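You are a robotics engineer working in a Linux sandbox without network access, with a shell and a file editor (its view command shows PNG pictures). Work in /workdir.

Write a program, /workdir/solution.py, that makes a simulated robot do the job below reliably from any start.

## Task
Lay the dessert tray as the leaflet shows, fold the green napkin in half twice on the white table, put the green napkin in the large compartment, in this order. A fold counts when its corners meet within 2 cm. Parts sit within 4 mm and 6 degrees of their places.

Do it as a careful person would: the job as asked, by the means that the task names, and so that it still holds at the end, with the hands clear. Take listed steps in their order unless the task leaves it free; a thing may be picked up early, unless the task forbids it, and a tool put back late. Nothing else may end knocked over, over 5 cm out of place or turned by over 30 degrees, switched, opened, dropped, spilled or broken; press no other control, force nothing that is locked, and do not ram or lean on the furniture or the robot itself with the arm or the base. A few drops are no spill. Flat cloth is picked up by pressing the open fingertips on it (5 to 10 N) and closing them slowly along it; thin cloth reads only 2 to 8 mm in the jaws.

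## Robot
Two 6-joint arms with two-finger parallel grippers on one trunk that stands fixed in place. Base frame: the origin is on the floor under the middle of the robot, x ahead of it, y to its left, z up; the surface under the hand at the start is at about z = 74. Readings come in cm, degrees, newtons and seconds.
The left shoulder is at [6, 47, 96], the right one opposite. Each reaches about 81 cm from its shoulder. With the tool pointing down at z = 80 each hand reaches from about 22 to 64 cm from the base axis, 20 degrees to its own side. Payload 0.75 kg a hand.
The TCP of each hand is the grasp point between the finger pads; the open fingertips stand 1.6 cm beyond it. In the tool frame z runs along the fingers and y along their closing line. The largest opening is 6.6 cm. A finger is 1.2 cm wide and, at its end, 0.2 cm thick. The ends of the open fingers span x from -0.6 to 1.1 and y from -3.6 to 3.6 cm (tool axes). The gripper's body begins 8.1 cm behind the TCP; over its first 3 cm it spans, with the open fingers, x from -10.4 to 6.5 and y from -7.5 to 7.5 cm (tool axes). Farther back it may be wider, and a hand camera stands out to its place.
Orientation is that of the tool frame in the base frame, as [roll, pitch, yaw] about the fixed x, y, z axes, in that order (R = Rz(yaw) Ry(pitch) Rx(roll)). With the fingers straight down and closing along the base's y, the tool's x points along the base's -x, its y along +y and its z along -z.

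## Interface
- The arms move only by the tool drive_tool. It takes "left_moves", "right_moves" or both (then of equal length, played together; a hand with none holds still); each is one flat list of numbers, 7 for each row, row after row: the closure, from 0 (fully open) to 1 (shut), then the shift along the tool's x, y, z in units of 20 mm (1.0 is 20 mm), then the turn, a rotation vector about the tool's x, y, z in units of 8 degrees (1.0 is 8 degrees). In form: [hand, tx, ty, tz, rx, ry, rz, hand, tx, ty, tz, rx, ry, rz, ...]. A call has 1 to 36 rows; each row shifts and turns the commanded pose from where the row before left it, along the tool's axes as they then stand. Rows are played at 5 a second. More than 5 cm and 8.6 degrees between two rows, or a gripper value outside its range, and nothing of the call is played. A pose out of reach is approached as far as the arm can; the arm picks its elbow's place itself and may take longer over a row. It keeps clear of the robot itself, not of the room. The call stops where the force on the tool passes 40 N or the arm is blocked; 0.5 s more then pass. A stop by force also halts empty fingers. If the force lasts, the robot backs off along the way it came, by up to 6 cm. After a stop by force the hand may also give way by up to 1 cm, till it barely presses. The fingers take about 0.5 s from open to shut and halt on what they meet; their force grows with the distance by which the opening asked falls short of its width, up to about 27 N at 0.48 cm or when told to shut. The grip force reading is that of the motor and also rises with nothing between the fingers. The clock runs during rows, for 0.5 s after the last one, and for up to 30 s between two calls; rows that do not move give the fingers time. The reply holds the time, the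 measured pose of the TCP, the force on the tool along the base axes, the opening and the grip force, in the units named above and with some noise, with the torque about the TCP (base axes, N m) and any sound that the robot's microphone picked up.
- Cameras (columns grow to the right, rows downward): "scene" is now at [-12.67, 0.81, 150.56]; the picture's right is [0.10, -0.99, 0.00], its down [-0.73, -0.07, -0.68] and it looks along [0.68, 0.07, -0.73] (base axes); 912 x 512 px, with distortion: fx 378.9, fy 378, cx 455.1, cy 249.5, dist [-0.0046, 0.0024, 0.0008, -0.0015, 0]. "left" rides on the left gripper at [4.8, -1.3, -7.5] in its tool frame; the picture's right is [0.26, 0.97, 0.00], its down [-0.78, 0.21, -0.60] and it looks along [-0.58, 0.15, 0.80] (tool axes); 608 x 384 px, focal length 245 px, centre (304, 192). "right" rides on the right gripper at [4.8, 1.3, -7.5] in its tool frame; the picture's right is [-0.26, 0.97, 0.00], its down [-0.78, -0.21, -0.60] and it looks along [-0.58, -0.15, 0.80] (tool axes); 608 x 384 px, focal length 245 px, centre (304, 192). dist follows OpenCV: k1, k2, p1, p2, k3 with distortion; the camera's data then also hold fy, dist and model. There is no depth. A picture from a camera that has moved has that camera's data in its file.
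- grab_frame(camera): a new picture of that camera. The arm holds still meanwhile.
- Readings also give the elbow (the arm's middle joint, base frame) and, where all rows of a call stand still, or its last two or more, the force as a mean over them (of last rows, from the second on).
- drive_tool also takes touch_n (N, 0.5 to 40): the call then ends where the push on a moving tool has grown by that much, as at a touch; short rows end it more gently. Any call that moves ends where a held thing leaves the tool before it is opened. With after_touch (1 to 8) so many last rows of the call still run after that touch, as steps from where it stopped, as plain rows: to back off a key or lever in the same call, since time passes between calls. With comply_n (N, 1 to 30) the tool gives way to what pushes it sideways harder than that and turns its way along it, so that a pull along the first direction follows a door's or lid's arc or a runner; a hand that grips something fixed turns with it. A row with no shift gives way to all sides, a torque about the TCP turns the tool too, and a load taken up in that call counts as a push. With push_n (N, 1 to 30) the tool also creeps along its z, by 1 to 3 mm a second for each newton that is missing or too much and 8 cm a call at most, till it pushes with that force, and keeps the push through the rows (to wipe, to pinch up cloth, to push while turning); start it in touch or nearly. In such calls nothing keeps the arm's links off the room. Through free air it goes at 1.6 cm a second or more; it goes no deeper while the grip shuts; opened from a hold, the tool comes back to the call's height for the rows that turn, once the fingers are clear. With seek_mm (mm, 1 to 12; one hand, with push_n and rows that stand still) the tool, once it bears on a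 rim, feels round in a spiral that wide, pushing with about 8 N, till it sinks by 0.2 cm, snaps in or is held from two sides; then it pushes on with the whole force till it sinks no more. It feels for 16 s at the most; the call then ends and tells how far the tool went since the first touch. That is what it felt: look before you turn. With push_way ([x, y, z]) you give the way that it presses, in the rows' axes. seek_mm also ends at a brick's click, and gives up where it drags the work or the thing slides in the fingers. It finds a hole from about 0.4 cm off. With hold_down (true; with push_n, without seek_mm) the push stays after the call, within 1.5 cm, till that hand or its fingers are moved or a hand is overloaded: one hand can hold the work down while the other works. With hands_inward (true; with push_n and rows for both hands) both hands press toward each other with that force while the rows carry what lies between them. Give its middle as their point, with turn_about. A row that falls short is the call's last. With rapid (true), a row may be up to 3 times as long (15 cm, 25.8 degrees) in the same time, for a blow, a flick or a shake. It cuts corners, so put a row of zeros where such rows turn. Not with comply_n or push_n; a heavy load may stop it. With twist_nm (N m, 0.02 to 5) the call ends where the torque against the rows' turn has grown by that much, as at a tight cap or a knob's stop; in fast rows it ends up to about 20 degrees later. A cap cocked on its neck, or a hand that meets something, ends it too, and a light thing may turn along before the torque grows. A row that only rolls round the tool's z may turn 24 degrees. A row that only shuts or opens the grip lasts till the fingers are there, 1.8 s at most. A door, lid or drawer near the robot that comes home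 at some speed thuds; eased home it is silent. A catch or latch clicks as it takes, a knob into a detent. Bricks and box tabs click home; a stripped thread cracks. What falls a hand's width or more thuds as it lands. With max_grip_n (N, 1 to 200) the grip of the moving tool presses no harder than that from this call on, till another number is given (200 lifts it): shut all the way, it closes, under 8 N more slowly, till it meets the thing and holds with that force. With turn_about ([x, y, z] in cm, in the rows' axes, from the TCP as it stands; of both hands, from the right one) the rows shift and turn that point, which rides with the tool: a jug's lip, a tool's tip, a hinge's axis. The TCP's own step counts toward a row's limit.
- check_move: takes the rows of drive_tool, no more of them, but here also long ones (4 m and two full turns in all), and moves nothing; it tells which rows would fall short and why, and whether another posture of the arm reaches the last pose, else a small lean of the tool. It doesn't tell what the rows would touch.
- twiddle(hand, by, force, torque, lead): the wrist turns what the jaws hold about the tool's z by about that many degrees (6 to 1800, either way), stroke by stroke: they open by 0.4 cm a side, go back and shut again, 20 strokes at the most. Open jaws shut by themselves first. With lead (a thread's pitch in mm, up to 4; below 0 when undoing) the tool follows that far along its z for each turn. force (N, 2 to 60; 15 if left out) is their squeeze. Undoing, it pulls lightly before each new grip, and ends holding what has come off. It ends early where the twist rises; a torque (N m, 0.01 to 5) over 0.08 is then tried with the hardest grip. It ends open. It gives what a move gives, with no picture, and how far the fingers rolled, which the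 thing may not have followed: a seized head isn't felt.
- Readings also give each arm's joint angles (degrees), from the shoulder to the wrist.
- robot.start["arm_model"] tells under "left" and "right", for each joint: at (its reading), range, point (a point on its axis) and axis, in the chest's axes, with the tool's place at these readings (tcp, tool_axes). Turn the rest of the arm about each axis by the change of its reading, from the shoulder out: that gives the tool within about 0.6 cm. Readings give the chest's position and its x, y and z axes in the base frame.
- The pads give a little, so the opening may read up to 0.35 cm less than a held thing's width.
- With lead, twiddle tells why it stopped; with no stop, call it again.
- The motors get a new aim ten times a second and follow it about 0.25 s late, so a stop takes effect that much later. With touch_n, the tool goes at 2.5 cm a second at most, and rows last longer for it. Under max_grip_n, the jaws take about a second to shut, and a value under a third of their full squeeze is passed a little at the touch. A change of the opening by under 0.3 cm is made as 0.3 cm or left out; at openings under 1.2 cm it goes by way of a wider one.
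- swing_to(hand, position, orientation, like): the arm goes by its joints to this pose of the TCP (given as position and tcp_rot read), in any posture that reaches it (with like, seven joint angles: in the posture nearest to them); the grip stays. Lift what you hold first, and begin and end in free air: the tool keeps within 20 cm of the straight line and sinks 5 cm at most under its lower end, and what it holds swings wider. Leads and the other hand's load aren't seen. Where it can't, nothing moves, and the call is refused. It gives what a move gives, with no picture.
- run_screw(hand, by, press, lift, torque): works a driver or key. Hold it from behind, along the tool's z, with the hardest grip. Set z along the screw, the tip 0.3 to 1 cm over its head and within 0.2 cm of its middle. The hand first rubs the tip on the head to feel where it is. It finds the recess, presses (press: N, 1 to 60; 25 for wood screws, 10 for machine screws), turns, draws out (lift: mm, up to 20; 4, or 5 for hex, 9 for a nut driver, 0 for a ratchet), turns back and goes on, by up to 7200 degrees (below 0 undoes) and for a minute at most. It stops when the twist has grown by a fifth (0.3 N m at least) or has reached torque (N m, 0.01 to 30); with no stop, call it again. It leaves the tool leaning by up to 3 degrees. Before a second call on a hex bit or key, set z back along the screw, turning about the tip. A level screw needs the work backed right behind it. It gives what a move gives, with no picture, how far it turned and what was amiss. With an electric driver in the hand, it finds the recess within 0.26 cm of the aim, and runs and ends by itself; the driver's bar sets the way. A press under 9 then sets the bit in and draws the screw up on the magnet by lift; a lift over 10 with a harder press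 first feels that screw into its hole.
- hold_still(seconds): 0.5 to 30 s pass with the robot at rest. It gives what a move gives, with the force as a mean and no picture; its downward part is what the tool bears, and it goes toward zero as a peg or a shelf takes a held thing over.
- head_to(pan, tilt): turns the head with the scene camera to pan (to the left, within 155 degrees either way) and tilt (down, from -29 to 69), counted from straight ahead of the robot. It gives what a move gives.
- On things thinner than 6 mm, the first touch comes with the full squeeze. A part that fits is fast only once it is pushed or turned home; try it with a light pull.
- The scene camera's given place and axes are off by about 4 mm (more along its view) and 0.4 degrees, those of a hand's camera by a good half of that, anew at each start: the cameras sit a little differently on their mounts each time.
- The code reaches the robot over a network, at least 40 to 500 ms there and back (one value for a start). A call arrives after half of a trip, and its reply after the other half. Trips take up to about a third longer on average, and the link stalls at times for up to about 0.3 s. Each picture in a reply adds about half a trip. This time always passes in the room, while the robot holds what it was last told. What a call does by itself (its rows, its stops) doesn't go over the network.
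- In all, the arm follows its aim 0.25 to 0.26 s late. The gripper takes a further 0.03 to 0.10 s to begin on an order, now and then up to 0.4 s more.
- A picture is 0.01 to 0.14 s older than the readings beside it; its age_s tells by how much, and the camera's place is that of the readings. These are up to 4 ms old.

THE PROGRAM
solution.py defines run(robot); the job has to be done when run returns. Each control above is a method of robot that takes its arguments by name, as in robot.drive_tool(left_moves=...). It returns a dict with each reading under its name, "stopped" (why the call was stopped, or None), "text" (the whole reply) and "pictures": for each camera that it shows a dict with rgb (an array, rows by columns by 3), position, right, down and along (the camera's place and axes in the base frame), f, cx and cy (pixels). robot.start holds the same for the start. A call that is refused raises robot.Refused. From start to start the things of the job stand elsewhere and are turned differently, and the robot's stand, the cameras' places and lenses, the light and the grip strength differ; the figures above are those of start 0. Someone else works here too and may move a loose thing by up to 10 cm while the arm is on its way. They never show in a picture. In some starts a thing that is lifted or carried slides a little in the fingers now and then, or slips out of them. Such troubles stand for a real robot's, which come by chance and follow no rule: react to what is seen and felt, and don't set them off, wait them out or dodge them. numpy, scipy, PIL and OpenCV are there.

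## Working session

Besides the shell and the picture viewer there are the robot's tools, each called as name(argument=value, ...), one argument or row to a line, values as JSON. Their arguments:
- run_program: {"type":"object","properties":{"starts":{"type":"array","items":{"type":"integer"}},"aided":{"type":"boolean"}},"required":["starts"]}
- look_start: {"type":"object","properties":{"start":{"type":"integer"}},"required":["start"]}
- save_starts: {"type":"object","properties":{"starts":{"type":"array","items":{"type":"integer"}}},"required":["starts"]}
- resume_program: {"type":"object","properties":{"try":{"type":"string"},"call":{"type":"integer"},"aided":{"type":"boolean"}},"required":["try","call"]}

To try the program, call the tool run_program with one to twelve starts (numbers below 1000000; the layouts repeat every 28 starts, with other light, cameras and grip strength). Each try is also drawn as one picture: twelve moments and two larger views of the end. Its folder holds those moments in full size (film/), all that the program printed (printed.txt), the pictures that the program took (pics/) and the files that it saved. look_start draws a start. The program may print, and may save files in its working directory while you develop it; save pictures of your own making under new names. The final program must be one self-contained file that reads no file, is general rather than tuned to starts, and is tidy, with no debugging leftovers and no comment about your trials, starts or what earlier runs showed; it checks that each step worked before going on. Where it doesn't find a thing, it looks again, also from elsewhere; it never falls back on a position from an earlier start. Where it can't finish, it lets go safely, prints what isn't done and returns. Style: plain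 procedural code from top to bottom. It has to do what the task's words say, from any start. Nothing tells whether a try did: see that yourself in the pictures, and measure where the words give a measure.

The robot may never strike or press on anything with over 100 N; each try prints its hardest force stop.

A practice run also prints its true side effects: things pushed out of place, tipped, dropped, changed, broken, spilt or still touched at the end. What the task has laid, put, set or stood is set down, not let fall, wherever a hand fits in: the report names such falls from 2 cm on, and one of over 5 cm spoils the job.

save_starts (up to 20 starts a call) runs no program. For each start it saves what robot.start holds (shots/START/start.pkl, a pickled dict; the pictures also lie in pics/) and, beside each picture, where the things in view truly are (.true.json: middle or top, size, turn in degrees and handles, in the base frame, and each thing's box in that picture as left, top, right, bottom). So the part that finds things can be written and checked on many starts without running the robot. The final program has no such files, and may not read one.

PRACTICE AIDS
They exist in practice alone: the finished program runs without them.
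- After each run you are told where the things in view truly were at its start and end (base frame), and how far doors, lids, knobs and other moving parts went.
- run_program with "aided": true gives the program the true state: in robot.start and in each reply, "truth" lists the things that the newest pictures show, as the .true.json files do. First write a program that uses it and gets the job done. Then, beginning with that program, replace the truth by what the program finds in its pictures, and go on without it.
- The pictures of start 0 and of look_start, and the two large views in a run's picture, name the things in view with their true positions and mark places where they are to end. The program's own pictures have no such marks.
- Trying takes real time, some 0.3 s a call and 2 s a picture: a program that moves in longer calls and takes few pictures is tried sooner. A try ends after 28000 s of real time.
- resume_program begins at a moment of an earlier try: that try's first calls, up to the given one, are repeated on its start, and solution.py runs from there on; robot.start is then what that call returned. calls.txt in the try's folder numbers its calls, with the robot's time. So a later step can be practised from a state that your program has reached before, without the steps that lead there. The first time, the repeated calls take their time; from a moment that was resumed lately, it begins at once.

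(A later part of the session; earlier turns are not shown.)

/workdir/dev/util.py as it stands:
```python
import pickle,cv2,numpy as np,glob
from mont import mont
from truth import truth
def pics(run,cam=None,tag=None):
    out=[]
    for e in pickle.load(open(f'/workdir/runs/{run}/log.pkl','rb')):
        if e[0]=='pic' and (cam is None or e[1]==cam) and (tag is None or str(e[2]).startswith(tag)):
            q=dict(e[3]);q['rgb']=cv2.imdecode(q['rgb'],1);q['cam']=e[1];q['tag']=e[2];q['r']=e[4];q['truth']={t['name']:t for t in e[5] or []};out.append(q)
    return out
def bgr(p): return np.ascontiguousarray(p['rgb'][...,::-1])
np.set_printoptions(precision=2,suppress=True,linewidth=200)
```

```bash
cd /workdir/dev; cat p4_lay.py
```

```text
# ---------------------------------------------------------------- room for the hands

class Unfinished(Exception):
    """A step of the job that could not be done."""


def disc(radius):
    return cv2.getStructuringElement(cv2.MORPH_ELLIPSE, (2 * int(round(radius / CELL)) + 1,) * 2)


def on_map(layer, points):
    cells = np.clip(np.round((points[..., :2] - MAP_ORIGIN) / CELL), 0, np.array(MAP_XY.shape[:2]) - 1).astype(int)
    return layer[cells[..., 0], cells[..., 1]]


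def spine(name, pose):
    """The points round which a part's radius sweeps its footprint."""
    return pose[0] + np.outer(np.arange(-5, 6) if name == SPOON else [0], pose[1][:, 0])


def relief(without=None):
    """A map of how high things stand."""
    local = in_tray(np.dstack([MAP_XY, MAP_XY[..., 0]]))[..., :2]
    inside = (TRAY_HALF - abs(local)).min(-1)
    top = np.where((inside > 0.9) & (abs(local[..., 1] + 3.8) > 0.4), TRAY_FLOOR, 2.0) * (inside > 0)
    for name, pose in S["parts"].items():
        for point in spine(name, pose) if name != without else []:
            covered = norm(MAP_XY - point[:2]) < PARTS[name]["radius"]
            top[covered] = np.maximum(top[covered], point[2] + PARTS[name]["height"] - TABLE)
            if name == GLASS:
                top[norm(MAP_XY - point[:2]) < 2.55] -= 1.05
    if without != NAPKIN:
        top = np.maximum(top, np.minimum(1.5 * CELL * ndimage.distance_transform_edt(S["napkin"]), 6))
    local = (MAP_XY - S["leaflet"][:2]) @ rot_z(S["leaflet"][2])[:2, :2]
    top = np.maximum(top, np.clip(1.9 * (local[..., 0] + 1.5), 0, 27) * (abs(local[..., 1]) < 22))
    return np.float32(TABLE + np.where(MAP_XY[..., 0] < 19, 10, top))


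def hand_points(opening):
    """Points on the fingers, the camera and the gripper's body (tool frame); the fingertips come first."""
    points = []
    for back in (0, 1, 2, 3, 4.5, 6, 8):
        thick, broad = min(0.2 + 0.43 * back, 2.3), min(0.5 + 0.28 * back, 2.4)
        points += [(0.25 + x, s * (opening / 2 + y), TIP - back)
                   for x in (-broad, 0, broad) for y in (0, thick) for s in (-1, 1)]
    points += [(x, y, -7.2) for x in (3.5, 6.5) for y in (-3, 0, 3)]
    points += [(x, y, -8.1) for x in (-3, 0, 3) for y in np.linspace(-7.5, 7.5, 7)]
    points += [(x, y, z) for x in (-10.4, -7, 4) for y in (-3, 0, 3) for z in (-8.1, -12, -16)]
    return np.array(points)


def within_reach(hand, p, R):
    """The pose, drawn back as far as the arm's length and the leaflet demand."""
    for _ in range(40):
        body = p + hand_points(OPENING) @ R.T
        if inverse(hand, p, R)[2] < 42:
            p = p - 0.5 * unit(at(p - 20 * R[:, 2] - shoulder(hand), 0))
        elif (before_leaflet(body) + 0.5 * np.minimum(body[:, 2] - TABLE, 30)).min() < 2.5:
            p = p - [0.5, 0, 0]
        else:
            break
    return p, R


def travel(goals, over=TABLE + 12, alone=True):
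    """Take empty hands to their poses above all that stands on the table; the other hand makes way."""
    park(*[hand for hand in SIDE if alone and hand not in goals])
    routes = {}
    for hand, (p, R) in goals.items():
        p0, R0 = tcp(hand)
        height = over if norm(p - p0) > 2 or norm(turn_of(R0.T @ R)) > 10 else 0
        routes[hand] = [within_reach(hand, at(q, max(q[2], height)), Q) if height else (q, Q)
                        for q, Q in [(p0, R0)] + way(hand, p, R)] + [(p, R)]
    for _ in range(3):
        if not move(routes, step=3.5, rest=1):
            return
        routes = {hand: way(hand, *routes[hand][-2]) + routes[hand][-1:] for hand in routes}
    raise Unfinished("an arm is blocked")


# ---------------------------------------------------------------- looking round

def napkin_mask(pic):
    mask = ndimage.binary_closing((pic["green"] > 0.1) & (pic["fingers"] == 0), iterations=3)
    labels, count = ndimage.label(mask)
    if count == 0:
        return mask
    return ndimage.binary_fill_holes(labels == 1 + np.bincount(labels.ravel())[1:].argmax())


def overview(pan=0.0):
    """A scene picture with both hands out of the way."""
    park(*SIDE)
    if S.get("pan") != pan:
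        S["pan"], S["reply"] = pan, S["robot"].head_to(pan=pan, tilt=50)
    return look("scene")


def move_tray(tray):
    """Note the tray's new place, to which what stands on it has gone along."""
    for name, (p, R) in S["parts"].items():
        if on_tray(p):
            S["parts"][name] = from_tray(in_tray(p), tray), rot_z(tray[2] - S["tray"][2]) @ R
    S["tray"] = tray


def take_stock(names, pan=0.0):
    """Find the tray, the napkin and these parts anew with the scene camera; returns the parts that were seen."""
    pic = overview(pan)
    tray, leaflet = find_tray(pic), find_leaflet(pic)
    if tray is not None and norm(from_tray(TRAY_POINTS, tray) - from_tray(TRAY_POINTS)).max() > 1:
        move_tray(tray)
    if leaflet is not None:
        S["leaflet"] = leaflet
    S["napkin"] = from_above(pic, napkin_mask(pic), TABLE + 0.5) > 0.5
    found = find_parts(pic, names)
    S["parts"].update(found)
    S["spout seen"] = False
    return found


def viewpoint(hand, target, R, distance):
    """The TCP's place from which the hand's camera sees the target just above the fingertips."""
    return target - R @ (S["mount"][hand][0] + distance * np.array([-0.4, 0.11 * SIDE[hand], 0.91]))


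def survey():
    """Find the tray, calibrate the robot on views of it, and find the other things."""
    for pan in (0.0, -15.0, -30.0, 15.0):
        pics = [overview(pan)]
        S["tray"], S["leaflet"] = find_tray(pics[0]), find_leaflet(pics[0])
        if S["tray"] is not None and S["leaflet"] is not None:
            break
    else:
        raise Unfinished("the tray or the leaflet is nowhere to be seen")
    middle = from_tray([0, -6, 1])
    views, out = [], bearing("right", middle)
    for roll, lean, distance in ((140, 0, 26), (70, 15, 26), (0, 0, 30), (0, 25, 28), (-70, 0, 26), (-140, 20, 26)):
        turns = [tool_axes(out + roll, lean + more, out) for more in (0, 15, 30)]
        views.append(("right", [(viewpoint("right", middle, R, distance), R) for R in turns]))
    for place, lean, roll in (((45, 30, 100), 30, 0), ((36, 3, 92), 0, 0), ((42, -3, 92), 35, 0),
                              ((40, -2, 96), 35, 50), ((32, -8, 96), 35, -50), ((32, -8, 96), 40, -110)):
        toward = heading(middle - place)
        views.append(("left", [(np.array(place, float), tool_axes(toward + roll, lean, toward))]))
    for hand, poses in views:
        for p, R in [pose for pose in poses if ease(hand, *pose) > 2][:1]:
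            travel({hand: within_reach(hand, p, R)})
            pics.append(look(hand))
    calibrate(pics)
    S["napkin"] = from_above(pics[0], napkin_mask(pics[0]), TABLE + 0.5) > 0.5


# ---------------------------------------------------------------- choosing grasps

TURNS = np.arange(0, 360, 15)                   # of the hand about the upright, counted from the part's heading
LEANS = (-40, -30, -20, -10, 0, 10, 20, 30, 40, 45, 50, 55, 60)
ROLLS = (0, -8, 8, -16, 16, -24, 24)            # of the spoon about its handle, to reach farther
MARGINS = ((0.0, 1000), (0.5, 6), (1.0, 2), (2.0, 0.7))     # what it costs to pass a thing closer than that


def rolled(pose, roll):
    """The pose tipped onto the edge of the spoon's handle."""
    edge = np.array([0, -0.5 * np.sign(roll), 0])
    return pose[0] + pose[1] @ (edge - rot_x(roll) @ edge), pose[1] @ rot_x(roll)


def grasp_pose(name, pose, lean, turn):
    R = pose[1] @ tool_axes(turn, lean)
    return pose[0] + pose[1] @ PARTS[name]["hold"] - R @ [0.3, 0, TIP - PARTS[name]["bite"]], R


def jaw_gap(name, in_place):
    """How far the jaws open round the part; among its neighbours on the tray there is less room."""
    return min(PARTS[name]["wide"] + (0.8 if in_place else 1.8), OPENING)


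def grasp_costs(name, pose, reliefs, in_place=False):
    """How awkward each grasp of the part is, by hand, lean, turn and roll; 1000 and more cannot be done."""
    points = hand_points(jaw_gap(name, in_place))
    back = TIP - points[:, 2]
    costs = np.full((2, len(LEANS), len(TURNS), len(ROLLS) if name == SPOON else 1), 1000.0)
    for i, j, r in np.ndindex(costs.shape[1:]):
        lean, turn = LEANS[i], TURNS[j]
        if name == SPOON and turn % 180:
            continue
        p, R = grasp_pose(name, rolled(pose, ROLLS[r]), lean, turn)
        body = p + points @ R.T
        cost = (lean / 25) ** 2 + 0.5 * (lean < 0) + (ROLLS[r] / 6) ** 2
        cost += in_place * (lean / (17 if lean > 0 and name not in (MACARON, SPOON) else 23)) ** 4
        cost += sum(price for (margin, price), top in zip(MARGINS, reliefs)
                    if (body[:, 2] + 0.3 - (margin + 0.6) * np.minimum(back / 8, 1) < on_map(top, body)).any())
        if name == JUG and abs(lean) < 40:
            cost += np.interp(abs(wrap(turn)), (0, 30, 45, 60, 120, 135, 180), (0, 0.2, 1, 1000, 1000, 4, 3))
        for k, hand in enumerate(SIDE):
            spare = ease(hand, p, R) if norm(p - shoulder(hand)) < 82 else -1
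            if spare > 0:
                costs[k, i, j, r] = cost + 4 * np.exp(-spare / 10)
    return costs


def free_spots(name):
    """Places on the table with room for the part, and a map of how much room there is."""
    room = CELL * ndimage.distance_transform_edt((relief(without=name) == TABLE) & (MAP_XY[..., 0] > S["edge"] + 1))
    spots = [at(spot, TABLE) for spot in MAP_XY[48:150:16, 200:380:16].reshape(-1, 2)
             if on_map(room, spot) > (7 if name == SPOON else PARTS[name]["radius"] + 2)]
    return sorted(spots, key=lambda spot: norm(spot[:2] - [32, -4])), room


def plan_move(name, target):
    """The hand, the grasp and where to set the part down: at the target, or where it can be taken better."""
    top, pose = relief(without=name), S["parts"][name]
    reliefs = [cv2.dilate(top, disc(margin)) for margin, _ in MARGINS]
    in_place = norm(pose[0] - target[0]) < 1.5

    def pair(take, put, goal):
        """The cheapest way from one of the grasps take to one of the grasps put, with the same hand and lean."""
        costs = take.min(3)[..., None] + put.min(3)[..., None, :]
        if name in (JUG, SPOON):
            costs = costs + 1000 * (1 - np.eye(len(TURNS)))
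        k, i, j, end = np.unravel_index(costs.argmin(), costs.shape)
        goal = rolled((goal[0], goal[1] @ rot_z(TURNS[end] - TURNS[j])), ROLLS[put[k, i, end].argmin()])
        return costs.min(), list(SIDE)[k], (LEANS[i], TURNS[j], ROLLS[take[k, i, j].argmin()]), goal

    take, put = grasp_costs(name, pose, reliefs, in_place), grasp_costs(name, target, reliefs, True)
    best = pair(take, put, target)
    spots, room = free_spots(name)
    for spot in [spot for spot in spots if norm(spot - pose[0]) > 2][:12] if best[0] > 5 else []:
        there = grasp_costs(name, standing(spot - at(PARTS[name]["hold"], 0)), reliefs)
        for shift, yaw in enumerate(TURNS if name in (JUG, SPOON) else [0]):
            stop, costs = standing(spot - at(rot_z(yaw) @ PARTS[name]["hold"], 0), yaw), np.roll(there, -shift, 2)
            (first, *plan), second = pair(take, costs, stop), pair(costs, put, target)[0]
            if first + second + 5 < best[0] and on_map(room, spine(name, stop)).min() > 2.5:
                best = (first + second + 5, *plan)
    note("cost", best[0])
    if best[0] >= 1000:
        raise Unfinished(f"no hand can bring the {name} to its place")
    return best[1:]


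# ---------------------------------------------------------------- laying the tray

# Where the part is aimed (tool frame), try after try, till it sinks into its ring.
NUDGES = [(0, 0), (0.12, 0), (-0.12, 0), (0, 0.12), (0, -0.12)]


def look_by_tray(hand):
    """A hand's picture whose viewpoint is taken from the tray in it; None if the tray is not where it was."""
    pic = look(hand)
    hidden = pic["fingers"].copy()
    for name, pose in S["parts"].items():
        wall = turned((PARTS[name]["radius"] + 0.1, 0), (PARTS[name]["radius"] + 0.1, PARTS[name]["height"]))
        pixels = project(pic, (spine(name, pose)[:, None] + wall @ pose[1].T).reshape(-1, 3))
        pixels = pixels[pixels[:, 0] > -1e4]
        if len(pixels):
            cv2.fillConvexPoly(hidden, cv2.convexHull(np.int32(pixels)), 1.0)
    tray, (place, axes), matches = fit_tray({**pic, "fingers": hidden}, S["tray"], (10, 6, 4, 3), (0.1, 0.25))
    expected = np.sum(sample(hidden, project(pic, from_tray(TRAY_POINTS[TRAY_KINDS > 0])), 1) == 0)
    place = (place - at(tray, TABLE)) @ rot_z(tray[2])
    note("matches", len(matches[0]), int(expected), from_tray(place) - pic["eye"][0])
    if len(matches[0]) < max(10, 0.4 * expected):
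        return None
    if norm(from_tray(place) - pic["eye"][0]) > 0.35:
        move_tray(tray)
    pic["eye"] = from_tray(place), rot_z(S["tray"][2] - tray[2]) @ axes
    return pic


def tool_in(pic):
    """The tool's pose according to the picture's viewpoint."""
    offset, turn = mount(pic["camera"], S["error"][pic["camera"]])
    R = pic["eye"][1] @ turn.T
    return pic["eye"][0] - R @ offset, R


def turn_by_spout(pic, pose):
    """The jug's pose with the heading that the picture shows, if it shows it."""
    turned_pose = find_spout(pic, pose)
    if turned_pose is None:
        return pose
    S["spout seen"] = True
    return fit_part([pic], JUG, turned_pose, [0.2, 0.2, 0, 0, 0, 10], (0.3, 0.15))[0]


def locate(pic, name):
    """Measure a standing part in a hand's picture, searching for it if it has gone; tells whether it is seen."""
    p, R = S["parts"][name]
    pose, fit = max((fit_part([pic], name, (at(p, level(name, p)), R), on_table(name), (1.0, 0.5, 0.3, 0.15)[first:])
                     for first in (0, 1, 2)), key=lambda result: result[1])
    if fit < 0.5:
        for found in find_parts(pic, [name]).values():
            found, better = fit_part([pic], name, found, on_table(name))
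            if better > max(fit + 0.1, 0.5):
                pose, fit, S["spout seen"] = found, better, False
    note("locate", name, pose[0] - S["parts"][name][0], fit)
    if fit >= 0.35:
        S["parts"][name] = turn_by_spout(pic, pose) if name == JUG else pose
    return fit >= 0.35


def grip(hand, squeeze):
    set_jaws([hand], 0, max_grip_n=squeeze)
    drive({hand: [[1, 0, 0, 0, 0, 0, 0]] * 2})


def withdraw(hand, distance=8.0):
    p, R = tcp(hand)
    move({hand: [(p + 1.2 * UP - 0.6 * R[:, 2], R), within_reach(hand, p + UP - distance * R[:, 2], R)]},
         step=1.5, rest=1)


def pick(name, hand, lean, turn, roll):
    """Take the part with this grasp; tells whether it is held."""
    part, planned = PARTS[name], S["parts"][name]
    p, R = grasp_pose(name, rolled(planned, roll), lean, turn)
    travel({hand: within_reach(hand, p - 9 * R[:, 2], R)})
    set_jaws([hand], jaw_gap(name, on_tray(p)))
    for back in (part["height"] - part["hold"][2] + part["bite"] + 1.2, 0.8, None):
        if not locate(look(hand), name):
            S["lost"] = True
        now = S["parts"][name]
        if S.get("lost") or norm(now[0] - planned[0]) > 1.2 or norm(turn_of(now[1].T @ planned[1])) > 12:
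            withdraw(hand, 9 - (p - tcp(hand)[0]) @ R[:, 2])
            return False
        p, R = grasp_pose(name, rolled(now, roll), lean, turn)
        if back:
            move({hand: [(p - back * R[:, 2], R)]}, step=1.0, rest=1)
        settle(hand, p - (back if back and back > 1 else 0) * R[:, 2], within=0.12)
    note("grasp off", (tcp(hand)[0] - p) @ R)
    grip(hand, part["squeeze"])
    note("width", width(hand))
    if abs(width(hand) - part["wide"] + 0.15) > 0.55:
        set_jaws([hand], jaw_gap(name, on_tray(p)))
        withdraw(hand)
        return False
    (p, R), now = tcp(hand), rolled(now, roll)
    held = R.T @ (now[0] - p), tool_axes(turn, lean).T if name == SPOON else R.T @ now[1]
    S["held"] = held[0] - [0, (held[0] + held[1] @ part["hold"])[1], 0], held[1]
    return True


def holds(hand, name):
    return width(hand) > 0.55 * PARTS[name]["wide"]


def watch_held(hand, name, by_tray):
    """Measure how the part sits in the fingers; returns the tool's pose as the picture gives it, or None."""
    p, R = tcp(hand)
    S["parts"][name] = p + R @ S["held"][0], R @ S["held"][1]
    pic = look_by_tray(hand) if by_tray else look(hand)
    if pic is None:
        return None
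    p, R = tool_in(pic)
    if name == LID:                             # it has the jug's colour
        pic["fingers"] = np.maximum(pic["fingers"], cv2.dilate(silhouette(pic, JUG, S["parts"][JUG]), np.ones((5, 5))))
    pose, fit = fit_part([pic], name, (p + R @ S["held"][0], R @ S["held"][1]),
                         [0.3, 0.2, 0.1, 0, 1.0, 0], (0.8, 0.4, 0.2, 0.12), R)
    if name == JUG:
        pose = turn_by_spout(pic, pose)
    note("held", R.T @ (pose[0] - p) - S["held"][0], turn_of(R.T @ pose[1] @ S["held"][1].T), fit)
    if fit > 0.3:
        S["held"] = R.T @ (pose[0] - p), R.T @ pose[1]
    return p, R


def carrying_pose(goal, above):
    """The tool's pose that holds the part so far above the goal."""
    R = goal[1] @ S["held"][1].T
    return goal[0] + above * UP - R @ S["held"][0], R


def carry(hand, name, goal):
    """Bring the held part over its goal, no higher than what stands in the way demands."""
    top, (p0, R0) = cv2.dilate(relief(without=name), disc(1.5)), tcp(hand)
    foot = spine(name, S["held"])[:, None] + turned((0, 0), (PARTS[name]["radius"], 0))[::3] @ S["held"][1].T
    points = np.vstack([hand_points(width(hand)), foot.reshape(-1, 3)])
    p1, R1 = carrying_pose(goal, 2.2)
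    routes = []
    for detour in (0, -5, 5, -10, 10):
        aside = detour * unit(np.cross(p1 - p0, UP))
        route = [(p + aside * np.sin(np.pi * k / 24), R) for k, (p, R) in enumerate([(p0, R0)] + way(hand, p1, R1, 24))]
        heights = np.array([(on_map(top, p + points @ R.T) - points @ R[2]).max() + 1.6 for p, R in route])
        heights[[0, -1]] = np.maximum(heights[[0, -1]], [p0[2] + 1.6, p1[2]])
        heights = np.minimum(ndimage.maximum_filter1d(heights, 7), TABLE + 18)
        route = [(at(p, z), R) for (p, R), z in zip(route, heights)]
        if detour == 0 or min(ease(hand, *pose) for pose in route) > 0:
            routes.append((heights.mean() + 0.1 * abs(detour), [within_reach(hand, *pose) for pose in route[::2]]))
    route = min(routes, key=lambda route: route[0])[1]
    for leg in (route[:1], route[1:7], route[7:], [(p1, R1)]):
        if holds(hand, name):
            move({hand: leg}, step=2.0 if len(leg) > 1 else 1.0, rest=1)


def lower(hand, name, goal, nudge):
    """Let the held part down on the goal, steered by the hand's camera; tells whether it got all the way down."""
    for above in (1.5, 0.8, -0.05):
        seen = holds(hand, name) and watch_held(hand, name, on_tray(goal[0]))
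        if not seen and (above > 1 or not holds(hand, name)):
            S["lost"] = True
            return False
        p0, R0 = tcp(hand)
        p, R = seen or (p0, R0)
        aim = p0 + R0 @ R.T @ (goal[0] - p) + R0 @ at(nudge, 0), R0 @ R.T @ goal[1]
        note("put", p + R @ S["held"][0] - goal[0], turn_of(R @ S["held"][1] @ goal[1].T))
        if above > 1:
            follow({hand: [carrying_pose(aim, above)]}, rest=1, spread=4)
        elif above > 0:
            settle(hand, aim[0] + above * UP, -UP, S["held"][0], within=0.07, press=1.4)
        else:
            short = settle(hand, aim[0] + above * UP, -UP, S["held"][0], within=0.12)
    note("down", short)
    return short < 0.3


def put(name, hand, goal):
    """Set the held part down at the goal or, if it will not sink in there, on the table; tells which."""
    carry(hand, name, goal)
    for nudge in NUDGES:
        there = lower(hand, name, goal, nudge) or not on_tray(goal[0])
        if there or S.get("lost"):
            break
        move({hand: [(tcp(hand)[0] + 2.2 * UP, tcp(hand)[1])]}, step=1.0, rest=1)
    if not there and holds(hand, name):
        spots = [standing(spot, heading(goal[1][:, 0]) + bearing(hand, spot) - bearing(hand, goal[0]))
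                 for spot in free_spots(name)[0][:12]]
        goal = max(spots, key=lambda spot: ease(hand, *carrying_pose(spot, 0)))
        note("ASIDE")
        carry(hand, name, goal)
        lower(hand, name, goal, NUDGES[0])
    if not holds(hand, name):
        note("DROPPED")
        S["lost"] = True
    S["parts"][name], S["held"] = standing(goal[0], heading(goal[1][:, 0])), None
    set_jaws([hand], jaw_gap(name, on_tray(goal[0])))
    withdraw(hand)
    return there and not S.get("lost")


def place_of(name):
    """The pose that the leaflet gives the part, on the tray or on the part under it."""
    part = PARTS[name]
    foot = from_tray(part["place"]) if part["on"] == TRAY else S["parts"][part["on"]][0]
    if name == CHERRY:                          # the glass has some play in its ring
        foot = (foot + from_tray(PARTS[GLASS]["place"])) / 2
    return standing(at(foot, level(name, foot)), S["tray"][2])


def side_view(hands, name, away_from):
    """A hand and its pose from which its camera sees the part aslant, unhidden and from another side."""
    target, top = S["parts"][name][0] + PARTS[name]["height"] * UP, cv2.dilate(relief(without=name), disc(1.5))
    views = []
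    for hand, yaw, lean in itertools.product(hands, TURNS, (0, 15, 30)):
        R, ray = tool_axes(yaw, lean), tool_axes(yaw, 42)[:, 2]
        p = target - 21 * ray - R @ (S["mount"][hand][0] * [1, 0, 1])
        p[2] = max(p[2], TABLE + 11)
        sight, body = np.linspace(target - 7 * ray, target - 20 * ray, 14), p + hand_points(OPENING) @ R.T
        if ease(hand, p, R) > 0 and (body[:, 2] > on_map(top, body)).all():
            hidden = (sight[:, 2] - 2 < on_map(top, sight)).any()
            cost = 100 * hidden + abs(abs(wrap(yaw - away_from)) - 90) + 200 / (ease(hand, p, R) + 5)
            views.append((cost, hand, (p, R)))
    return min(views, key=lambda view: view[0])[1:] if views else (hands[0], tcp(hands[0]))


def sits_right(name, hand):
    """Look from two sides whether the part that the hand has just left sits level in its place."""
    set_jaws([hand], OPENING)
    first = look_by_tray(hand)
    if first is None or not locate(first, name):
        S["lost"] = True
        return False
    travel({hand: side_view([hand], name, heading(-tcp(hand)[1][:, 0]))[1]})
    pics = [pic for pic in (first, look_by_tray(hand)) if pic]
    (p, R), fit = fit_part(pics, name, S["parts"][name], [0.5, 0.5, 0.4, 0 if name == SPOON else 8, 8, 5 * (name in (JUG, SPOON))],
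                           (0.6, 0.3, 0.2, 0.15), S["parts"][name][1])
    foot, axes = place_of(name)
    top = np.multiply(PARTS[name]["hold"], UP)
    off, tilt = p + R @ top - top - foot, np.degrees(np.arccos(min(R[2, 2], 1)))
    yaw = heading(R[:, 0])
    S["parts"][name] = standing(foot + at(off, 0), yaw)
    note("sits", name, off, "tilt", tilt, "yaw", wrap(yaw - S["tray"][2]), "fit", fit, len(pics))
    return (norm(off[:2]) < (0.22 if name == CHERRY else 0.28)
            and (name in (CHERRY, SPOON) or off[2] < 0.35 and tilt < 6.5)
            and (name not in (JUG, SPOON) or abs(wrap(yaw - S["tray"][2])) < 3.5))


def lay(name, waiting):
    """Bring one part to its place, by way of a free spot on the table if one grasp cannot do it."""
    allowance, S["spout seen"] = np.zeros(3), False
    for attempt in range(12):
        if S.pop("lost", False) or name not in S["parts"]:
            take_stock(waiting)
        if name not in S["parts"]:
            continue
        if name == JUG and not S["spout seen"]:
            hand, pose = side_view(list(SIDE), JUG, 90 + 50 * attempt)
            set_jaws([hand], OPENING)
            travel({hand: pose})
            S["lost"] = not locate(look(hand), JUG)
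            continue
        foot, axes = place_of(name)
        hand, grasp, goal = plan_move(name, (foot + allowance, axes))
        note("PLAN", name, hand, np.array(grasp), goal[0])
        if pick(name, hand, *grasp) and put(name, hand, goal) and on_tray(goal[0]):
            if sits_right(name, hand):
                return
            if name in (CHERRY, MACARON, SPOON):    # nothing centres these, so aim off against the error seen
                allowance = np.clip(allowance + 0.6 * (place_of(name)[0] - S["parts"][name][0]), -0.3, 0.3)
    raise Unfinished(f"the {name} is not in its place")


def tray_handle():
    """The middle of the rim that faces the right shoulder, and the way out over it (tray frame)."""
    out = max(np.array([(1, 0, 0), (-1, 0, 0), (0, 1, 0), (0, -1, 0)]), key=lambda out: out @ in_tray(shoulder("right")))
    return out * at(TRAY_HALF - 0.4, 0) + 0.9 * UP, out


def tray_shortfall():
    """How far the tray has to come, and can come, for an upright hand to reach all its places."""
    out, others = tray_handle()[1], np.vstack([spine(name, pose) for name, pose in S["parts"].items()] + [UP])
    places = np.array([np.add(part["place"], part["hold"]) for part in PARTS.values() if part["on"] == TRAY])
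    for pull in range(13):
        farthest = norm((from_tray(places + pull * out) - shoulder("right"))[:, :2]).max()
        ahead = abs(in_tray(others) - (pull + 3) * out)[:, :2] < TRAY_HALF + 1.5
        if farthest < (57 if pull else 61) or ahead.all(1).any():
            break
    return pull


def slide_tray(distance):
    """Take the tray by its near rim and slide it along the table, toward the robot or back."""
    handle, out = tray_handle()
    for _ in range(4):
        p, yaw = from_tray(handle) + TIP * UP, S["tray"][2] + heading(out)
        R = max(tool_axes(yaw + 90), tool_axes(yaw - 90), key=lambda R: ease("right", p, R))
        travel({"right": (p + 6 * UP, R)})
        set_jaws(["right"], 3.5)
        if look_by_tray("right") is None or norm(from_tray(handle) + TIP * UP - p) > 0.8:
            take_stock([])
            continue
        move({"right": [(p + 0.8 * UP, R)]}, step=1.0, rest=1)
        settle("right", p, within=0.2)
        grip("right", 25)
        if width("right") > 0.2:
            move({"right": [(tcp("right")[0] + distance * rot_z(yaw)[:, 0] + 0.2 * UP, R)]}, step=0.5, rest=1)
        set_jaws(["right"], 3.5)
        withdraw("right")
        return take_stock([])
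```

```bash
cd /workdir/dev; sed -n 1,338p p3_parts.py; cat use.py devrun.py last.py rep.py
```

```text
# ---------------------------------------------------------------- the parts

def turned(*profile):
    """Points on a round body with the given (radius, height) profile."""
    return np.array([rot_z(a) @ [r, 0, z] for r, z in profile for a in range(0, 360, 10)])


def lip(radius, angles, spout=0.4):
    """Points on the jug's lip, which is drawn out to a spout toward its x."""
    return np.array([rot_z(a) @ [radius + spout * np.exp(-(wrap(a) / 19.5) ** 2), 0, 5] for a in angles])


HANDLE = np.array([[u, s * v, z] for u in (-6.0, 0.6) for s in (-1, 1)
                   for v, z in ((0.4, 0.0), (0.57, 0.17), (0.57, 0.73), (0.4, 0.9))])

NAPKIN, TRAY, GLASS, CHERRY, JUG, LID, MACARON, SPOON = (
    "green napkin", "dessert tray", "mousse glass", "cherry", "cream jug", "jug lid", "macaron", "small spoon")

# In the leaflet's order. pieces: convex bodies that together make up the coloured outline (for the glass, the
# mousse's top and the rim through which it is seen); place: where the foot goes, on the tray or on another
# part; hold: the point that the fingers take, where the part is so wide; bite: how far the tips pass it.
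PARTS = {
    GLASS: dict(hue=(8, 33), radius=2.8, height=6.4, pieces=[turned((2.53, 5.35)), turned((2.62, 6.4))],
                on=TRAY, place=(-7.0, RING_ROW, TRAY_FLOOR), hold=(0, 0, 4.8), wide=5.6, bite=1.3, squeeze=22),
    CHERRY: dict(hue=(33, 58), radius=1.15, height=2.0,
                 pieces=[turned((0.7, 0), (1.02, 0.4), (1.17, 1), (1.02, 1.6), (0.6, 2))],
                 on=GLASS, place=(0, 0, 5.5), hold=(0, 0, 1.0), wide=2.3, bite=0.55, squeeze=8),
    JUG: dict(hue=(171, 205), radius=2.1, height=5.0,
              pieces=[turned((1.9, 0), (2.1, 1.5), (2.1, 2.6), (1.75, 4.2)),
                      np.vstack([turned((1.75, 4.2)), lip(1.9, range(0, 360, 6))])],
              on=TRAY, place=(0.5, RING_ROW, TRAY_FLOOR), hold=(0, 0, 2.4), wide=4.2, bite=1.0, squeeze=20),
    LID: dict(hue=(171, 205), radius=1.9, height=2.7,
              pieces=[turned((1.9, 0.7), (1.9, 0.9), (0.6, 1.3)), turned((1.3, 0), (1.4, 0.7)),
                      turned((0.55, 1.3), (0.75, 2.3), (0.45, 2.7))],
              on=JUG, place=(0, 0, 4.2), hold=(0, 0, 2.25), wide=1.5, bite=0.6, squeeze=14),
    MACARON: dict(hue=(58, 95), radius=1.7, height=2.0,
                  pieces=[turned((1.3, 0), (1.7, 0.4), (1.7, 1.55), (1.2, 1.95))],
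                  on=TRAY, place=(7.4, RING_ROW, TRAY_FLOOR), hold=(0, 0, 1.25), wide=3.4, bite=0.6, squeeze=8),
    SPOON: dict(hue=(145, 172), radius=1.2, height=1.1, pieces=[HANDLE],
                on=TRAY, place=(0.0, -15.0, TRAY_FLOOR), hold=(-2.2, 0, 0.55), wide=1.2, bite=0.4, squeeze=20),
}


def colour_mask(pic, name, leeway=0, vivid=0.25, sheen=0):
    """The pixels that have the part's hue, which a sheen may shift."""
    low, high = np.add(PARTS[name]["hue"], sheen)
    return ((pic["hue"] > low - leeway) & (pic["hue"] < high + leeway) & (pic["vivid"] > vivid)
            & (pic["green"] < 0.02) & (pic["fingers"] == 0))


def standing(place, yaw=0.0):
    """The pose of an upright part whose foot is at that place."""
    return np.array(place, float), rot_z(yaw)


def hulls(pic, name, pose):
    """Each piece's outline in the picture: its pixels and the points of the part that they show."""
    found = []
    for piece in PARTS[name]["pieces"]:
        pixels = project(pic, pose[0] + piece @ pose[1].T).astype(np.float32)
        order = cv2.convexHull(pixels, returnPoints=False).ravel()
        found.append((pixels[order], piece[order]))
    return found


def silhouette(pic, name, pose):
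    masks = [cv2.fillConvexPoly(np.zeros(pic["light"].shape, np.uint8), np.int32(np.round(pixels * 8)), 1, shift=3)
             for pixels, _ in hulls(pic, name, pose)]
    return np.min(masks, 0) if name == GLASS else np.max(masks, 0)


def match_part(pic, name, pose, reach):
    """Points on the part's outline, the pixels and normals at which they are seen, and how many are in view."""
    outlines, points, normals = hulls(pic, name, pose), [], []
    inward = -1 if name == GLASS else 1
    for pixels, piece in outlines[1:] if name == JUG else outlines:
        pixels, piece = np.vstack([pixels, pixels[0]]), np.vstack([piece, piece[0]])
        run = np.diff(pixels, axis=0)
        length = np.r_[0, np.cumsum(norm(run) + 1e-6)]
        for t in np.linspace(0, length[-1], 48, endpoint=False):
            k = np.searchsorted(length, t, "right") - 1
            share = (t - length[k]) / (length[k + 1] - length[k])
            pixel = (pixels[k] + share * run[k]).tolist()
            if all(inward * cv2.pointPolygonTest(other, pixel, True) < 0.1 for other, _ in outlines):
                points.append(piece[k] + share * (piece[k + 1] - piece[k]))
                normals.append([run[k, 1], -run[k, 0]])
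    if name == JUG:                             # its glazed belly mirrors the ground, but its mouth stands out
        angles = heading(pose[1].T @ (pic["eye"][0] - pose[0])) + np.arange(-70, 71, 7)
        mouth, along = lip(1.58, angles), unit(lip(1.58, angles + 1) - lip(1.58, angles - 1)) @ pose[1].T
        points += list(mouth)
        normals += list(across(pic, pose[0] + mouth @ pose[1].T, along, np.cross(UP, along))[1])
    points, normals = np.array(points), unit(np.array(normals, float))
    pixels, n = project(pic, pose[0] + points @ pose[1].T), normals[:, None]
    in_view = sample(pic["fingers"], pixels + 3 * normals, 1) == 0
    mask = colour_mask(pic, name, 10, 0.15).astype(np.float32)
    tint = pic["rosy"] if name in (CHERRY, MACARON) else -pic["warm"]
    if name == GLASS:
        hue = np.median(wrap(sample(pic["hue"], (pixels + pixels.mean(0)) / 2)))
        tint = mask = colour_mask(pic, name, sheen=np.clip(hue - 22, 0, 24)).astype(np.float32)
    elif name != JUG:                           # highlights and the macaron's filling are no part of the outline
        size = int(min(0.4 * pic["lens"][0, 0] / norm(pose[0] - pic["eye"][0]), 12))
        tint = cv2.morphologyEx(tint, cv2.MORPH_CLOSE, np.ones((2 * size + 1,) * 2))

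    def response(q):
        step = norm(np.stack([sample(c, q + n) - sample(c, q - n) for c in np.moveaxis(pic["rgb"], 2, 0)], -1))
        fading = np.clip((sample(tint, q - 2.5 * n) - sample(tint, q + 2.5 * n)) / 0.15 - 0.5, 0, 1)
        fading *= sample(mask, q - 2.5 * n) * (1 - 0.8 * (name == SPOON) * sample(mask, q + 3.5 * n))
        return step * fading * (sample(pic["fingers"], q + 3 * n, 1) == 0)

    pixels, ok = snap(pixels, normals, reach, response, 0.012)
    return (points[ok], pixels[ok], normals[ok]), max(in_view.sum(), 12)


def fit_part(pics, name, pose, spread, reaches=(1.0, 0.5, 0.3, 0.15), axes=np.eye(3)):
    """Fit a part's outline; it may shift and turn by spread along and about the axes. Also tells how well."""
    middle = np.array(PARTS[name]["hold"], float)
    centre = pose[0] + pose[1] @ middle
    scale = pics[0]["lens"][0, 0] / norm(centre - pics[0]["eye"][0])
    x, spread = np.zeros(6), np.maximum(spread, 1e-3)

    def pose_of(x):
        R = rot_vec(axes @ x[3:]) @ pose[1]
        return centre + axes @ x[:3] - R @ middle, R

    for reach in np.maximum(np.array(reaches) * scale, 2.5):
        matches = [match_part(pic, name, pose_of(x), reach) for pic in pics]

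        def residuals(x):
            p, R = pose_of(x)
            off = [misfit(pic, pic["eye"], p + points @ R.T, pixels, normals)
                   for pic, ((points, pixels, normals), _) in zip(pics, matches)]
            return np.r_[tamed(np.concatenate(off), reach / 4) / 2, x / spread]

        fit = least_squares(residuals, x, x_scale=spread, max_nfev=15)
        x = fit.x
    return pose_of(x), np.sum(abs(fit.fun[:-6]) < reach / 6) / sum(expected for _, expected in matches)


def on_table(name):
    """How far a part that stands on a level may be from where it is thought to be."""
    return [1.0, 1.0, 0.1, 0, 0, 10.0 if name == SPOON else 0]


def bowl_contrast(pic, pose):
    """How much the strip beyond the spoon's handle differs from the ground to both sides of it."""
    def strip(v):
        points = [(u, v * (1 if u < 2.6 else 2), 0.6) for u in np.linspace(1.0, 5.6, 30)]
        return sample(pic["light"], project(pic, pose[0] + points @ pose[1].T), np.nan)

    left, right = strip(0.9), strip(-0.9)
    middle = np.array([strip(v) for v in np.linspace(-0.55, 0.55, 9)])
    differs = np.maximum(np.minimum(left, right) - middle, middle - np.maximum(left, right)).max(0)
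    return np.mean(np.clip(np.nan_to_num(differs), 0, 0.15))


def find_spout(pic, pose):
    """The jug's pose, turned to where its blue lip leaves the circle; None if that is not clearly seen."""
    angles = np.arange(-20, 21, 4)

    def band(spout):
        points = np.array([lip(radius, angles, spout) for radius in (1.45, 1.74, 2.03)])
        pixels = project(pic, pose[0] + np.array([points @ (pose[1] @ rot_z(a)).T for a in range(360)]))
        blue = np.where(sample(pic["fingers"], pixels, 1) > 0, np.nan, np.clip(-sample(pic["warm"], pixels), 0, 0.7))
        return 2 * blue[:, 1] - blue[:, 0] - blue[:, 2]

    gain = np.nan_to_num(band(0.4) - band(0)).mean(1)
    steep = unit(pic["eye"][0] - pose[0] - 5 * UP)[2] > 0.62
    return (pose[0], pose[1] @ rot_z(gain.argmax())) if steep and gain.max() > 0.12 else None


def search_part(pic, name, mask):
    """The pose at which the part's silhouette fits the mask best, and the fit from 0 to 1."""
    labels, _ = ndimage.label(mask)
    middle = np.vstack(PARTS[name]["pieces"]).mean(0)
    best = 0.0, None
    for k, box in enumerate(ndimage.find_objects(labels), 1):
        rows, columns = np.nonzero(labels[box] == k)
        pixel = np.array([columns.mean() + box[1].start, rows.mean() + box[0].start])
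        centre = on_level(pic, pixel, TABLE + middle[2])
        if len(rows) < 20 or norm(centre[:2] - [50, 0]) > 75:
            continue
        for yaw in range(0, 180, 10) if name == SPOON else [0]:
            shape = silhouette(pic, name, standing(centre - rot_z(yaw) @ middle, yaw))
            x, y, w, h = cv2.boundingRect(shape)
            rim = max(2, int(0.2 * np.sqrt(shape.sum())))
            inner = np.pad(shape[y:y + h, x:x + w], rim)
            band = ndimage.binary_dilation(inner, iterations=rim) - inner.astype(float)
            kernel = inner / max(inner.sum(), 1) - 0.8 * band / max(band.sum(), 1)
            anchor = np.clip(np.round(pixel).astype(int) - [x, y] + rim, 0, np.array(kernel.shape[::-1]) - 1)
            scores = cv2.filter2D((labels[box] == k).astype(float), -1, kernel, anchor=anchor.tolist(),
                                  borderType=cv2.BORDER_CONSTANT)
            if scores.max() > best[0]:
                row, column = np.unravel_index(scores.argmax(), scores.shape)
                found = on_level(pic, [column + box[1].start, row + box[0].start], TABLE + middle[2])
                best = scores.max(), standing(found - rot_z(yaw) @ middle, yaw)
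    if best[1] is None:
        return None, 0.0
    pose, _ = fit_part([pic], name, best[1], np.multiply(on_table(name), [1, 1, 0, 1, 1, 1]), (0.6, 0.3))
    if name == SPOON:
        other = pose[0] + 2 * pose[1] @ at(middle, 0), pose[1] @ rot_z(180)
        pose = max(pose, other, key=lambda pose: bowl_contrast(pic, pose))
    return pose, best[0]


# ---------------------------------------------------------------- the table as a whole

# The leaflet's drawings, the three dark ones first, from the middle of its lower edge.
DRAWINGS = np.array([(0, 13.4, 22.8), (0, -0.3, 5.7), (0, -13.2, 5.3), (0, -2.5, 22.4), (0, -16, 22.1),
                     (0, 12.7, 13.8), (0, -0.4, 13.7), (0, -11.7, 14.1), (0, 12.2, 5.8)])


def pixel_grid(pic):
    return np.stack(np.meshgrid(*map(np.arange, pic["light"].shape[::-1])), -1)


def find_table_edge(pic):
    """The x at which the table's top begins."""
    light = from_above(pic, pic["light"], TABLE)[:88, (MAP_XY[0, :, 1] > -10) & (MAP_XY[0, :, 1] < 45)]
    rise = np.median(light[2:] - light[:-2], axis=1)
    steep = np.flatnonzero(rise > min(0.05, rise.max() / 2))
    return MAP_XY[steep[-1], 0, 0]


def find_leaflet(pic):
    """The middle and heading of the leaflet's lower edge, from the pattern of its brown drawings."""
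    ink = np.clip(pic["warm"], 0, 0.8) - np.log(pic["light"] + 0.06) * (pic["warm"] > 0.2)
    size = pic["lens"][0, 0] / 110
    spots = cv2.GaussianBlur(ink, (0, 0), 1.5 * size) - cv2.GaussianBlur(ink, (0, 0), 5 * size)
    feet = np.stack(np.mgrid[48:88:0.5, -30:50:0.5, TABLE:TABLE + 1], -1).reshape(-1, 1, 3)
    best = 0.2, None
    for facing in range(-24, 25):
        seen = sample(spots, project(pic, feet + DRAWINGS @ (rot_z(facing) @ rot_y(28)).T))
        scores = seen[:, :3].min(1) / 2 + seen.mean(1)
        if scores.max() > best[0]:
            best = scores.max(), at(feet[scores.argmax(), 0], facing)
    return best[1]


def before_leaflet(points):
    """How far points lie in front of the leaflet's lower edge or to its side."""
    local = (points[..., :2] - S["leaflet"][:2]) @ rot_z(S["leaflet"][2])[:2, :2]
    return np.maximum(-local[..., 0], abs(local[..., 1]) - 21 - 0.3 * np.maximum(local[..., 0], 0))


def on_tray(place):
    return (abs(in_tray(place)[:2]) < TRAY_HALF).all()


def level(name, place):
    """The height of the part's foot when it stands at that place."""
    ground, under = TABLE + TRAY_FLOOR * on_tray(place), S["parts"].get(PARTS[name]["on"])
    return ground + (PARTS[name]["place"][2] if under and norm(under[0][:2] - place[:2]) < 1.8 else 0)


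def find_parts(pic, names):
    """Search a picture for these parts, on the table or lying loose in the tray."""
    ground = on_level(pic, pixel_grid(pic), TABLE + 2)
    free = (before_leaflet(ground) > -2) & (ground[..., 0] > S["edge"] - 3) & (abs(ground[..., 1]) < 66)
    free &= ground[..., 0] < S["edge"] + 60
    for name, pose in S["parts"].items():
        if name not in names:
            free &= cv2.dilate(silhouette(pic, name, pose), np.ones((5, 5))) == 0
    found = {}
    for name in sorted(names, key=lambda name: -PARTS[name]["height"]):
        masks = [ndimage.binary_closing(colour_mask(pic, name, 2, sheen=sheen) & free, np.ones((3, 3)),
                                        5 if name == JUG else 1) for sheen in ((0, 9, 20) if name == GLASS else (0,))]
        pose, score = max((search_part(pic, name, ndimage.binary_fill_holes(mask)) for mask in masks),
                          key=lambda result: result[1])
        if score > 0.5:
            ray = (pic["eye"][0] - pose[0]) / (pic["eye"][0][2] - TABLE)
            feet = [pose[0] + z * ray for z in (TRAY_FLOOR + PARTS[name]["place"][2], TRAY_FLOOR)]
            found[name] = next((p for p in feet if abs(level(name, p) - p[2]) < 0.1), pose[0]), pose[1]
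            free &= cv2.dilate(silhouette(pic, name, pose), np.ones((3, 3))) == 0
    return found


# ---------------------------------------------------------------- calibration

def adjust(pics, sightings):
    """Find the errors of arms and cameras, and the places of things, that explain all that was seen.

    A sighting is a picture's number, a thing's name and the thing's matches in that picture.
    """
    own = {hand: [pic for pic in pics if pic["camera"] == hand] for hand in SIDE}
    fingers = {hand: match_fingers(own[hand]) for hand in SIDE if own[hand]}
    things = {TRAY: standing(at(S["tray"], TABLE), S["tray"][2]), **S["parts"]}
    spread = np.r_[[0.5] * 3, [0.4] * 3, ARM_ERRORS, ARM_ERRORS, [3.0] * 3 * len(things)]

    def unpack(x):
        poses = {name: (p + at(move, 0), rot_z(move[2]) @ R if name in (TRAY, SPOON) else R)
                 for (name, (p, R)), move in zip(things.items(), x[44:].reshape(-1, 3))}
        return {"scene": x[:6], "left": x[6:25], "right": x[25:44]}, poses

    def residuals(x):
        (error, poses), rows = unpack(x), [x / spread]
        views = [eye(pic, error[pic["camera"]]) for pic in pics]
        for k, name, (points, pixels, normals) in sightings:
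            off = misfit(pics[k], views[k], poses[name][0] + points @ poses[name][1].T, pixels, normals)
            rows.append(tamed(off, scale) * (0.8 if name == TRAY else 0.4))
        for hand, edges in fingers.items():
            rows.append(tamed(misfit(own[hand][0], mount(hand, error[hand]), *edges), scale))
        return np.concatenate(rows)

    x = np.r_[S["error"]["scene"], S["error"]["left"], S["error"]["right"], np.zeros(3 * len(things))]
    for scale in (10.0, 3.0, 1.0):
        x = least_squares(residuals, x, x_scale=spread, max_nfev=8).x
    S["error"], S["parts"] = unpack(x)
    p, R = S["parts"].pop(TRAY)
    S["tray"] = np.r_[p[:2], heading(R[:, 0])]
    for pic in pics:
        pic["eye"] = eye(pic, S["error"][pic["camera"]])


def calibrate(pics):
    """Calibrate both arms and all cameras on pictures of the tray, the first from the scene camera."""
    matches = [fit_tray(pics[0], S["tray"], (2.5,), (0.1, 0.1))[2]] + [sight_tray(pic) for pic in pics[1:]]
    adjust(pics, [(k, TRAY, m) for k, m in enumerate(matches) if len(m[0]) > 60])
    S["edge"], S["leaflet"] = find_table_edge(pics[0]), find_leaflet(pics[0])
    S["parts"] = find_parts(pics[0], PARTS)
    sightings = []
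    for k, pic in enumerate(pics):
        sightings.append((k, TRAY, match_tray(pic, pic["eye"], S["tray"], 3)))
        for name, pose in S["parts"].items():
            if sample(pic["fingers"], project(pic, pose[0][None]), 1)[0] == 0:
                seen, fit = fit_part([pic], name, pose, on_table(name), (1.2, 0.4))
                if fit > 0.6:
                    sightings.append((k, name, match_part(pic, name, seen, 2.5)[0]))
    adjust(pics, sightings)


def begin(robot):
    S.clear()
    S.update(robot=robot, reply=robot.start, mount={}, lead={}, closure={}, parts={}, error={"scene": np.zeros(6)},
             white={camera: np.float32([180, 180, 180]) for camera in ("scene", *SIDE)})
    for hand in SIDE:
        S["lead"][hand], S["closure"][hand], S["error"][hand] = np.zeros(6), 0.0, NO_ERROR
        (p, R), shot = tcp(hand), robot.start["pictures"][hand]
        S["mount"][hand] = R.T @ (np.array(shot["position"]) - p), R.T @ given_axes(shot)
"""use.py x4 [main]: write the dev stub and check for undefined names"""
import sys,glob,dis,builtins,types,os,devrun
parts=[os.path.basename(f)[:-3] for f in sorted(glob.glob('/workdir/dev/p[0-9]*.py'))]+['xc']+sys.argv[1].split(',')
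g=devrun.load(*parts)
def walk(c):
    for i in dis.get_instructions(c):
        if i.opname in('LOAD_GLOBAL','LOAD_NAME') and i.argval not in g and not hasattr(builtins,i.argval) and i.argval!='L': print('UNDEFINED',i.argval,c.co_name)
    for k in c.co_consts:
        if isinstance(k,types.CodeType): walk(k)
for v in g.values():
    if isinstance(v,types.FunctionType) and v.__globals__ is g: walk(v.__code__)
open('/workdir/solution.py','w').write(f"import sys; sys.path.insert(0,'/workdir/dev')\nimport devrun\ndef run(robot): devrun.go(robot,{parts},'{sys.argv[2] if len(sys.argv)>2 else 'main'}')\n");print('ok',parts)
"""dev-only wrapper: logs every call"""
import pickle,time,cv2,sys,traceback,numpy as np
np.set_printoptions(precision=2,suppress=True,linewidth=220)
class Logged:
    def __init__(s,robot):
        s.robot=robot;s.start=robot.start;s.Refused=robot.Refused;s.log=[];s.last=robot.start;s.t0=time.time();s.truth={};s.n=0;s.S={};s.tag=''
        s.truth.update({t['name']:t for t in robot.start.get('truth') or []})
    def __getattr__(s,name):
        def call(**k):
            r=getattr(s.robot,name)(**k);s.n+=1
            s.truth.update({t['name']:t for t in r.get('truth') or []})
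            who='>'.join(f.name for f in traceback.extract_stack()[-5:-1])
            if name=='grab_frame':
                q=dict(r['pictures'][k['camera']]);q['rgb']=cv2.imencode('.png',q['rgb'])[1];q['n']=s.n;q['who']=who
                q['S']=pickle.dumps({a:b for a,b in s.S.items() if a not in('robot','reply')})
                s.log.append(('pic',k['camera'],s.tag,q,{a:b for a,b in s.last.items() if a!='pictures'},list(s.truth.values())))
            else:
                if 'left_position' in r: s.last=r
                s.log.append((name,k,who,{a:b for a,b in r.items() if a!='pictures'},s.n))
                if r.get('stopped') and 'touch_n' not in k: print('  STOP',s.n,who,r['stopped'][:150])
            return r
        return call
    def save(s):
        pickle.dump(s.log,open('log.pkl','wb'));print('real',round(time.time()-s.t0))
def load(*parts):
    g={}
    g['note']=lambda *a:print(getattr(g.get('L'),'n',''),*[round(float(x),2) if isinstance(x,(float,np.floating)) else x for x in a])
    for p in parts: exec(compile(open(f'/workdir/dev/{p}.py').read(),p+'.py','exec'),g)
    return g
def go(robot,parts,main):
    g=load(*parts);L=Logged(robot);L.S=g['S'];g['L']=L
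    out=sys.stdout;sys.stdout=open('out.txt','w',buffering=1)
    try: g[main](L)
    except Exception: traceback.print_exc(file=sys.stdout);print(traceback.format_exc()[-120:],file=out)
    finally: L.save();sys.stdout=out
"""last.py [tagprefix,..] [cols]: out.txt and tagged pictures of the newest run"""
import cv2,numpy as np,sys
from util import *
run=sorted(glob.glob('/workdir/runs/*'))[-1].split('/')[-1]
print(run);print(''.join(l[:210].rstrip()+'\n' for l in open(f'/workdir/runs/{run}/out.txt') if 'differ' not in l))
tags=tuple(sys.argv[1].split(',')) if len(sys.argv)>1 else ('',)
P=[p for p in pics(run) if p['tag'] and p['tag']!='above' and str(p['tag']).startswith(tags)]
n=int(sys.argv[2]) if len(sys.argv)>2 else 5;w=min(1700//n,420)
if P: mont([cv2.putText(cv2.resize(bgr(p)[180:390,270:550] if p['cam']=='scene' else bgr(p),(w,w*3//4),interpolation=cv2.INTER_CUBIC),f"{p['n']} {p['tag']}",(3,14),0,.5,(0,255,255),2) for p in P],min(n,len(P)),'a.png')
def rep(f,*pairs):
    s=open(f).read()
    for a,b in zip(pairs[::2],pairs[1::2]):
        if isinstance(a,tuple):
            i=s.index(a[0]);j=s.index(a[1],i+1) if a[1] else len(s);s=s[:i]+b+s[j:]
        else:
            assert a in s,a;s=s.replace(a,b)
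    open(f,'w').write(s)
```

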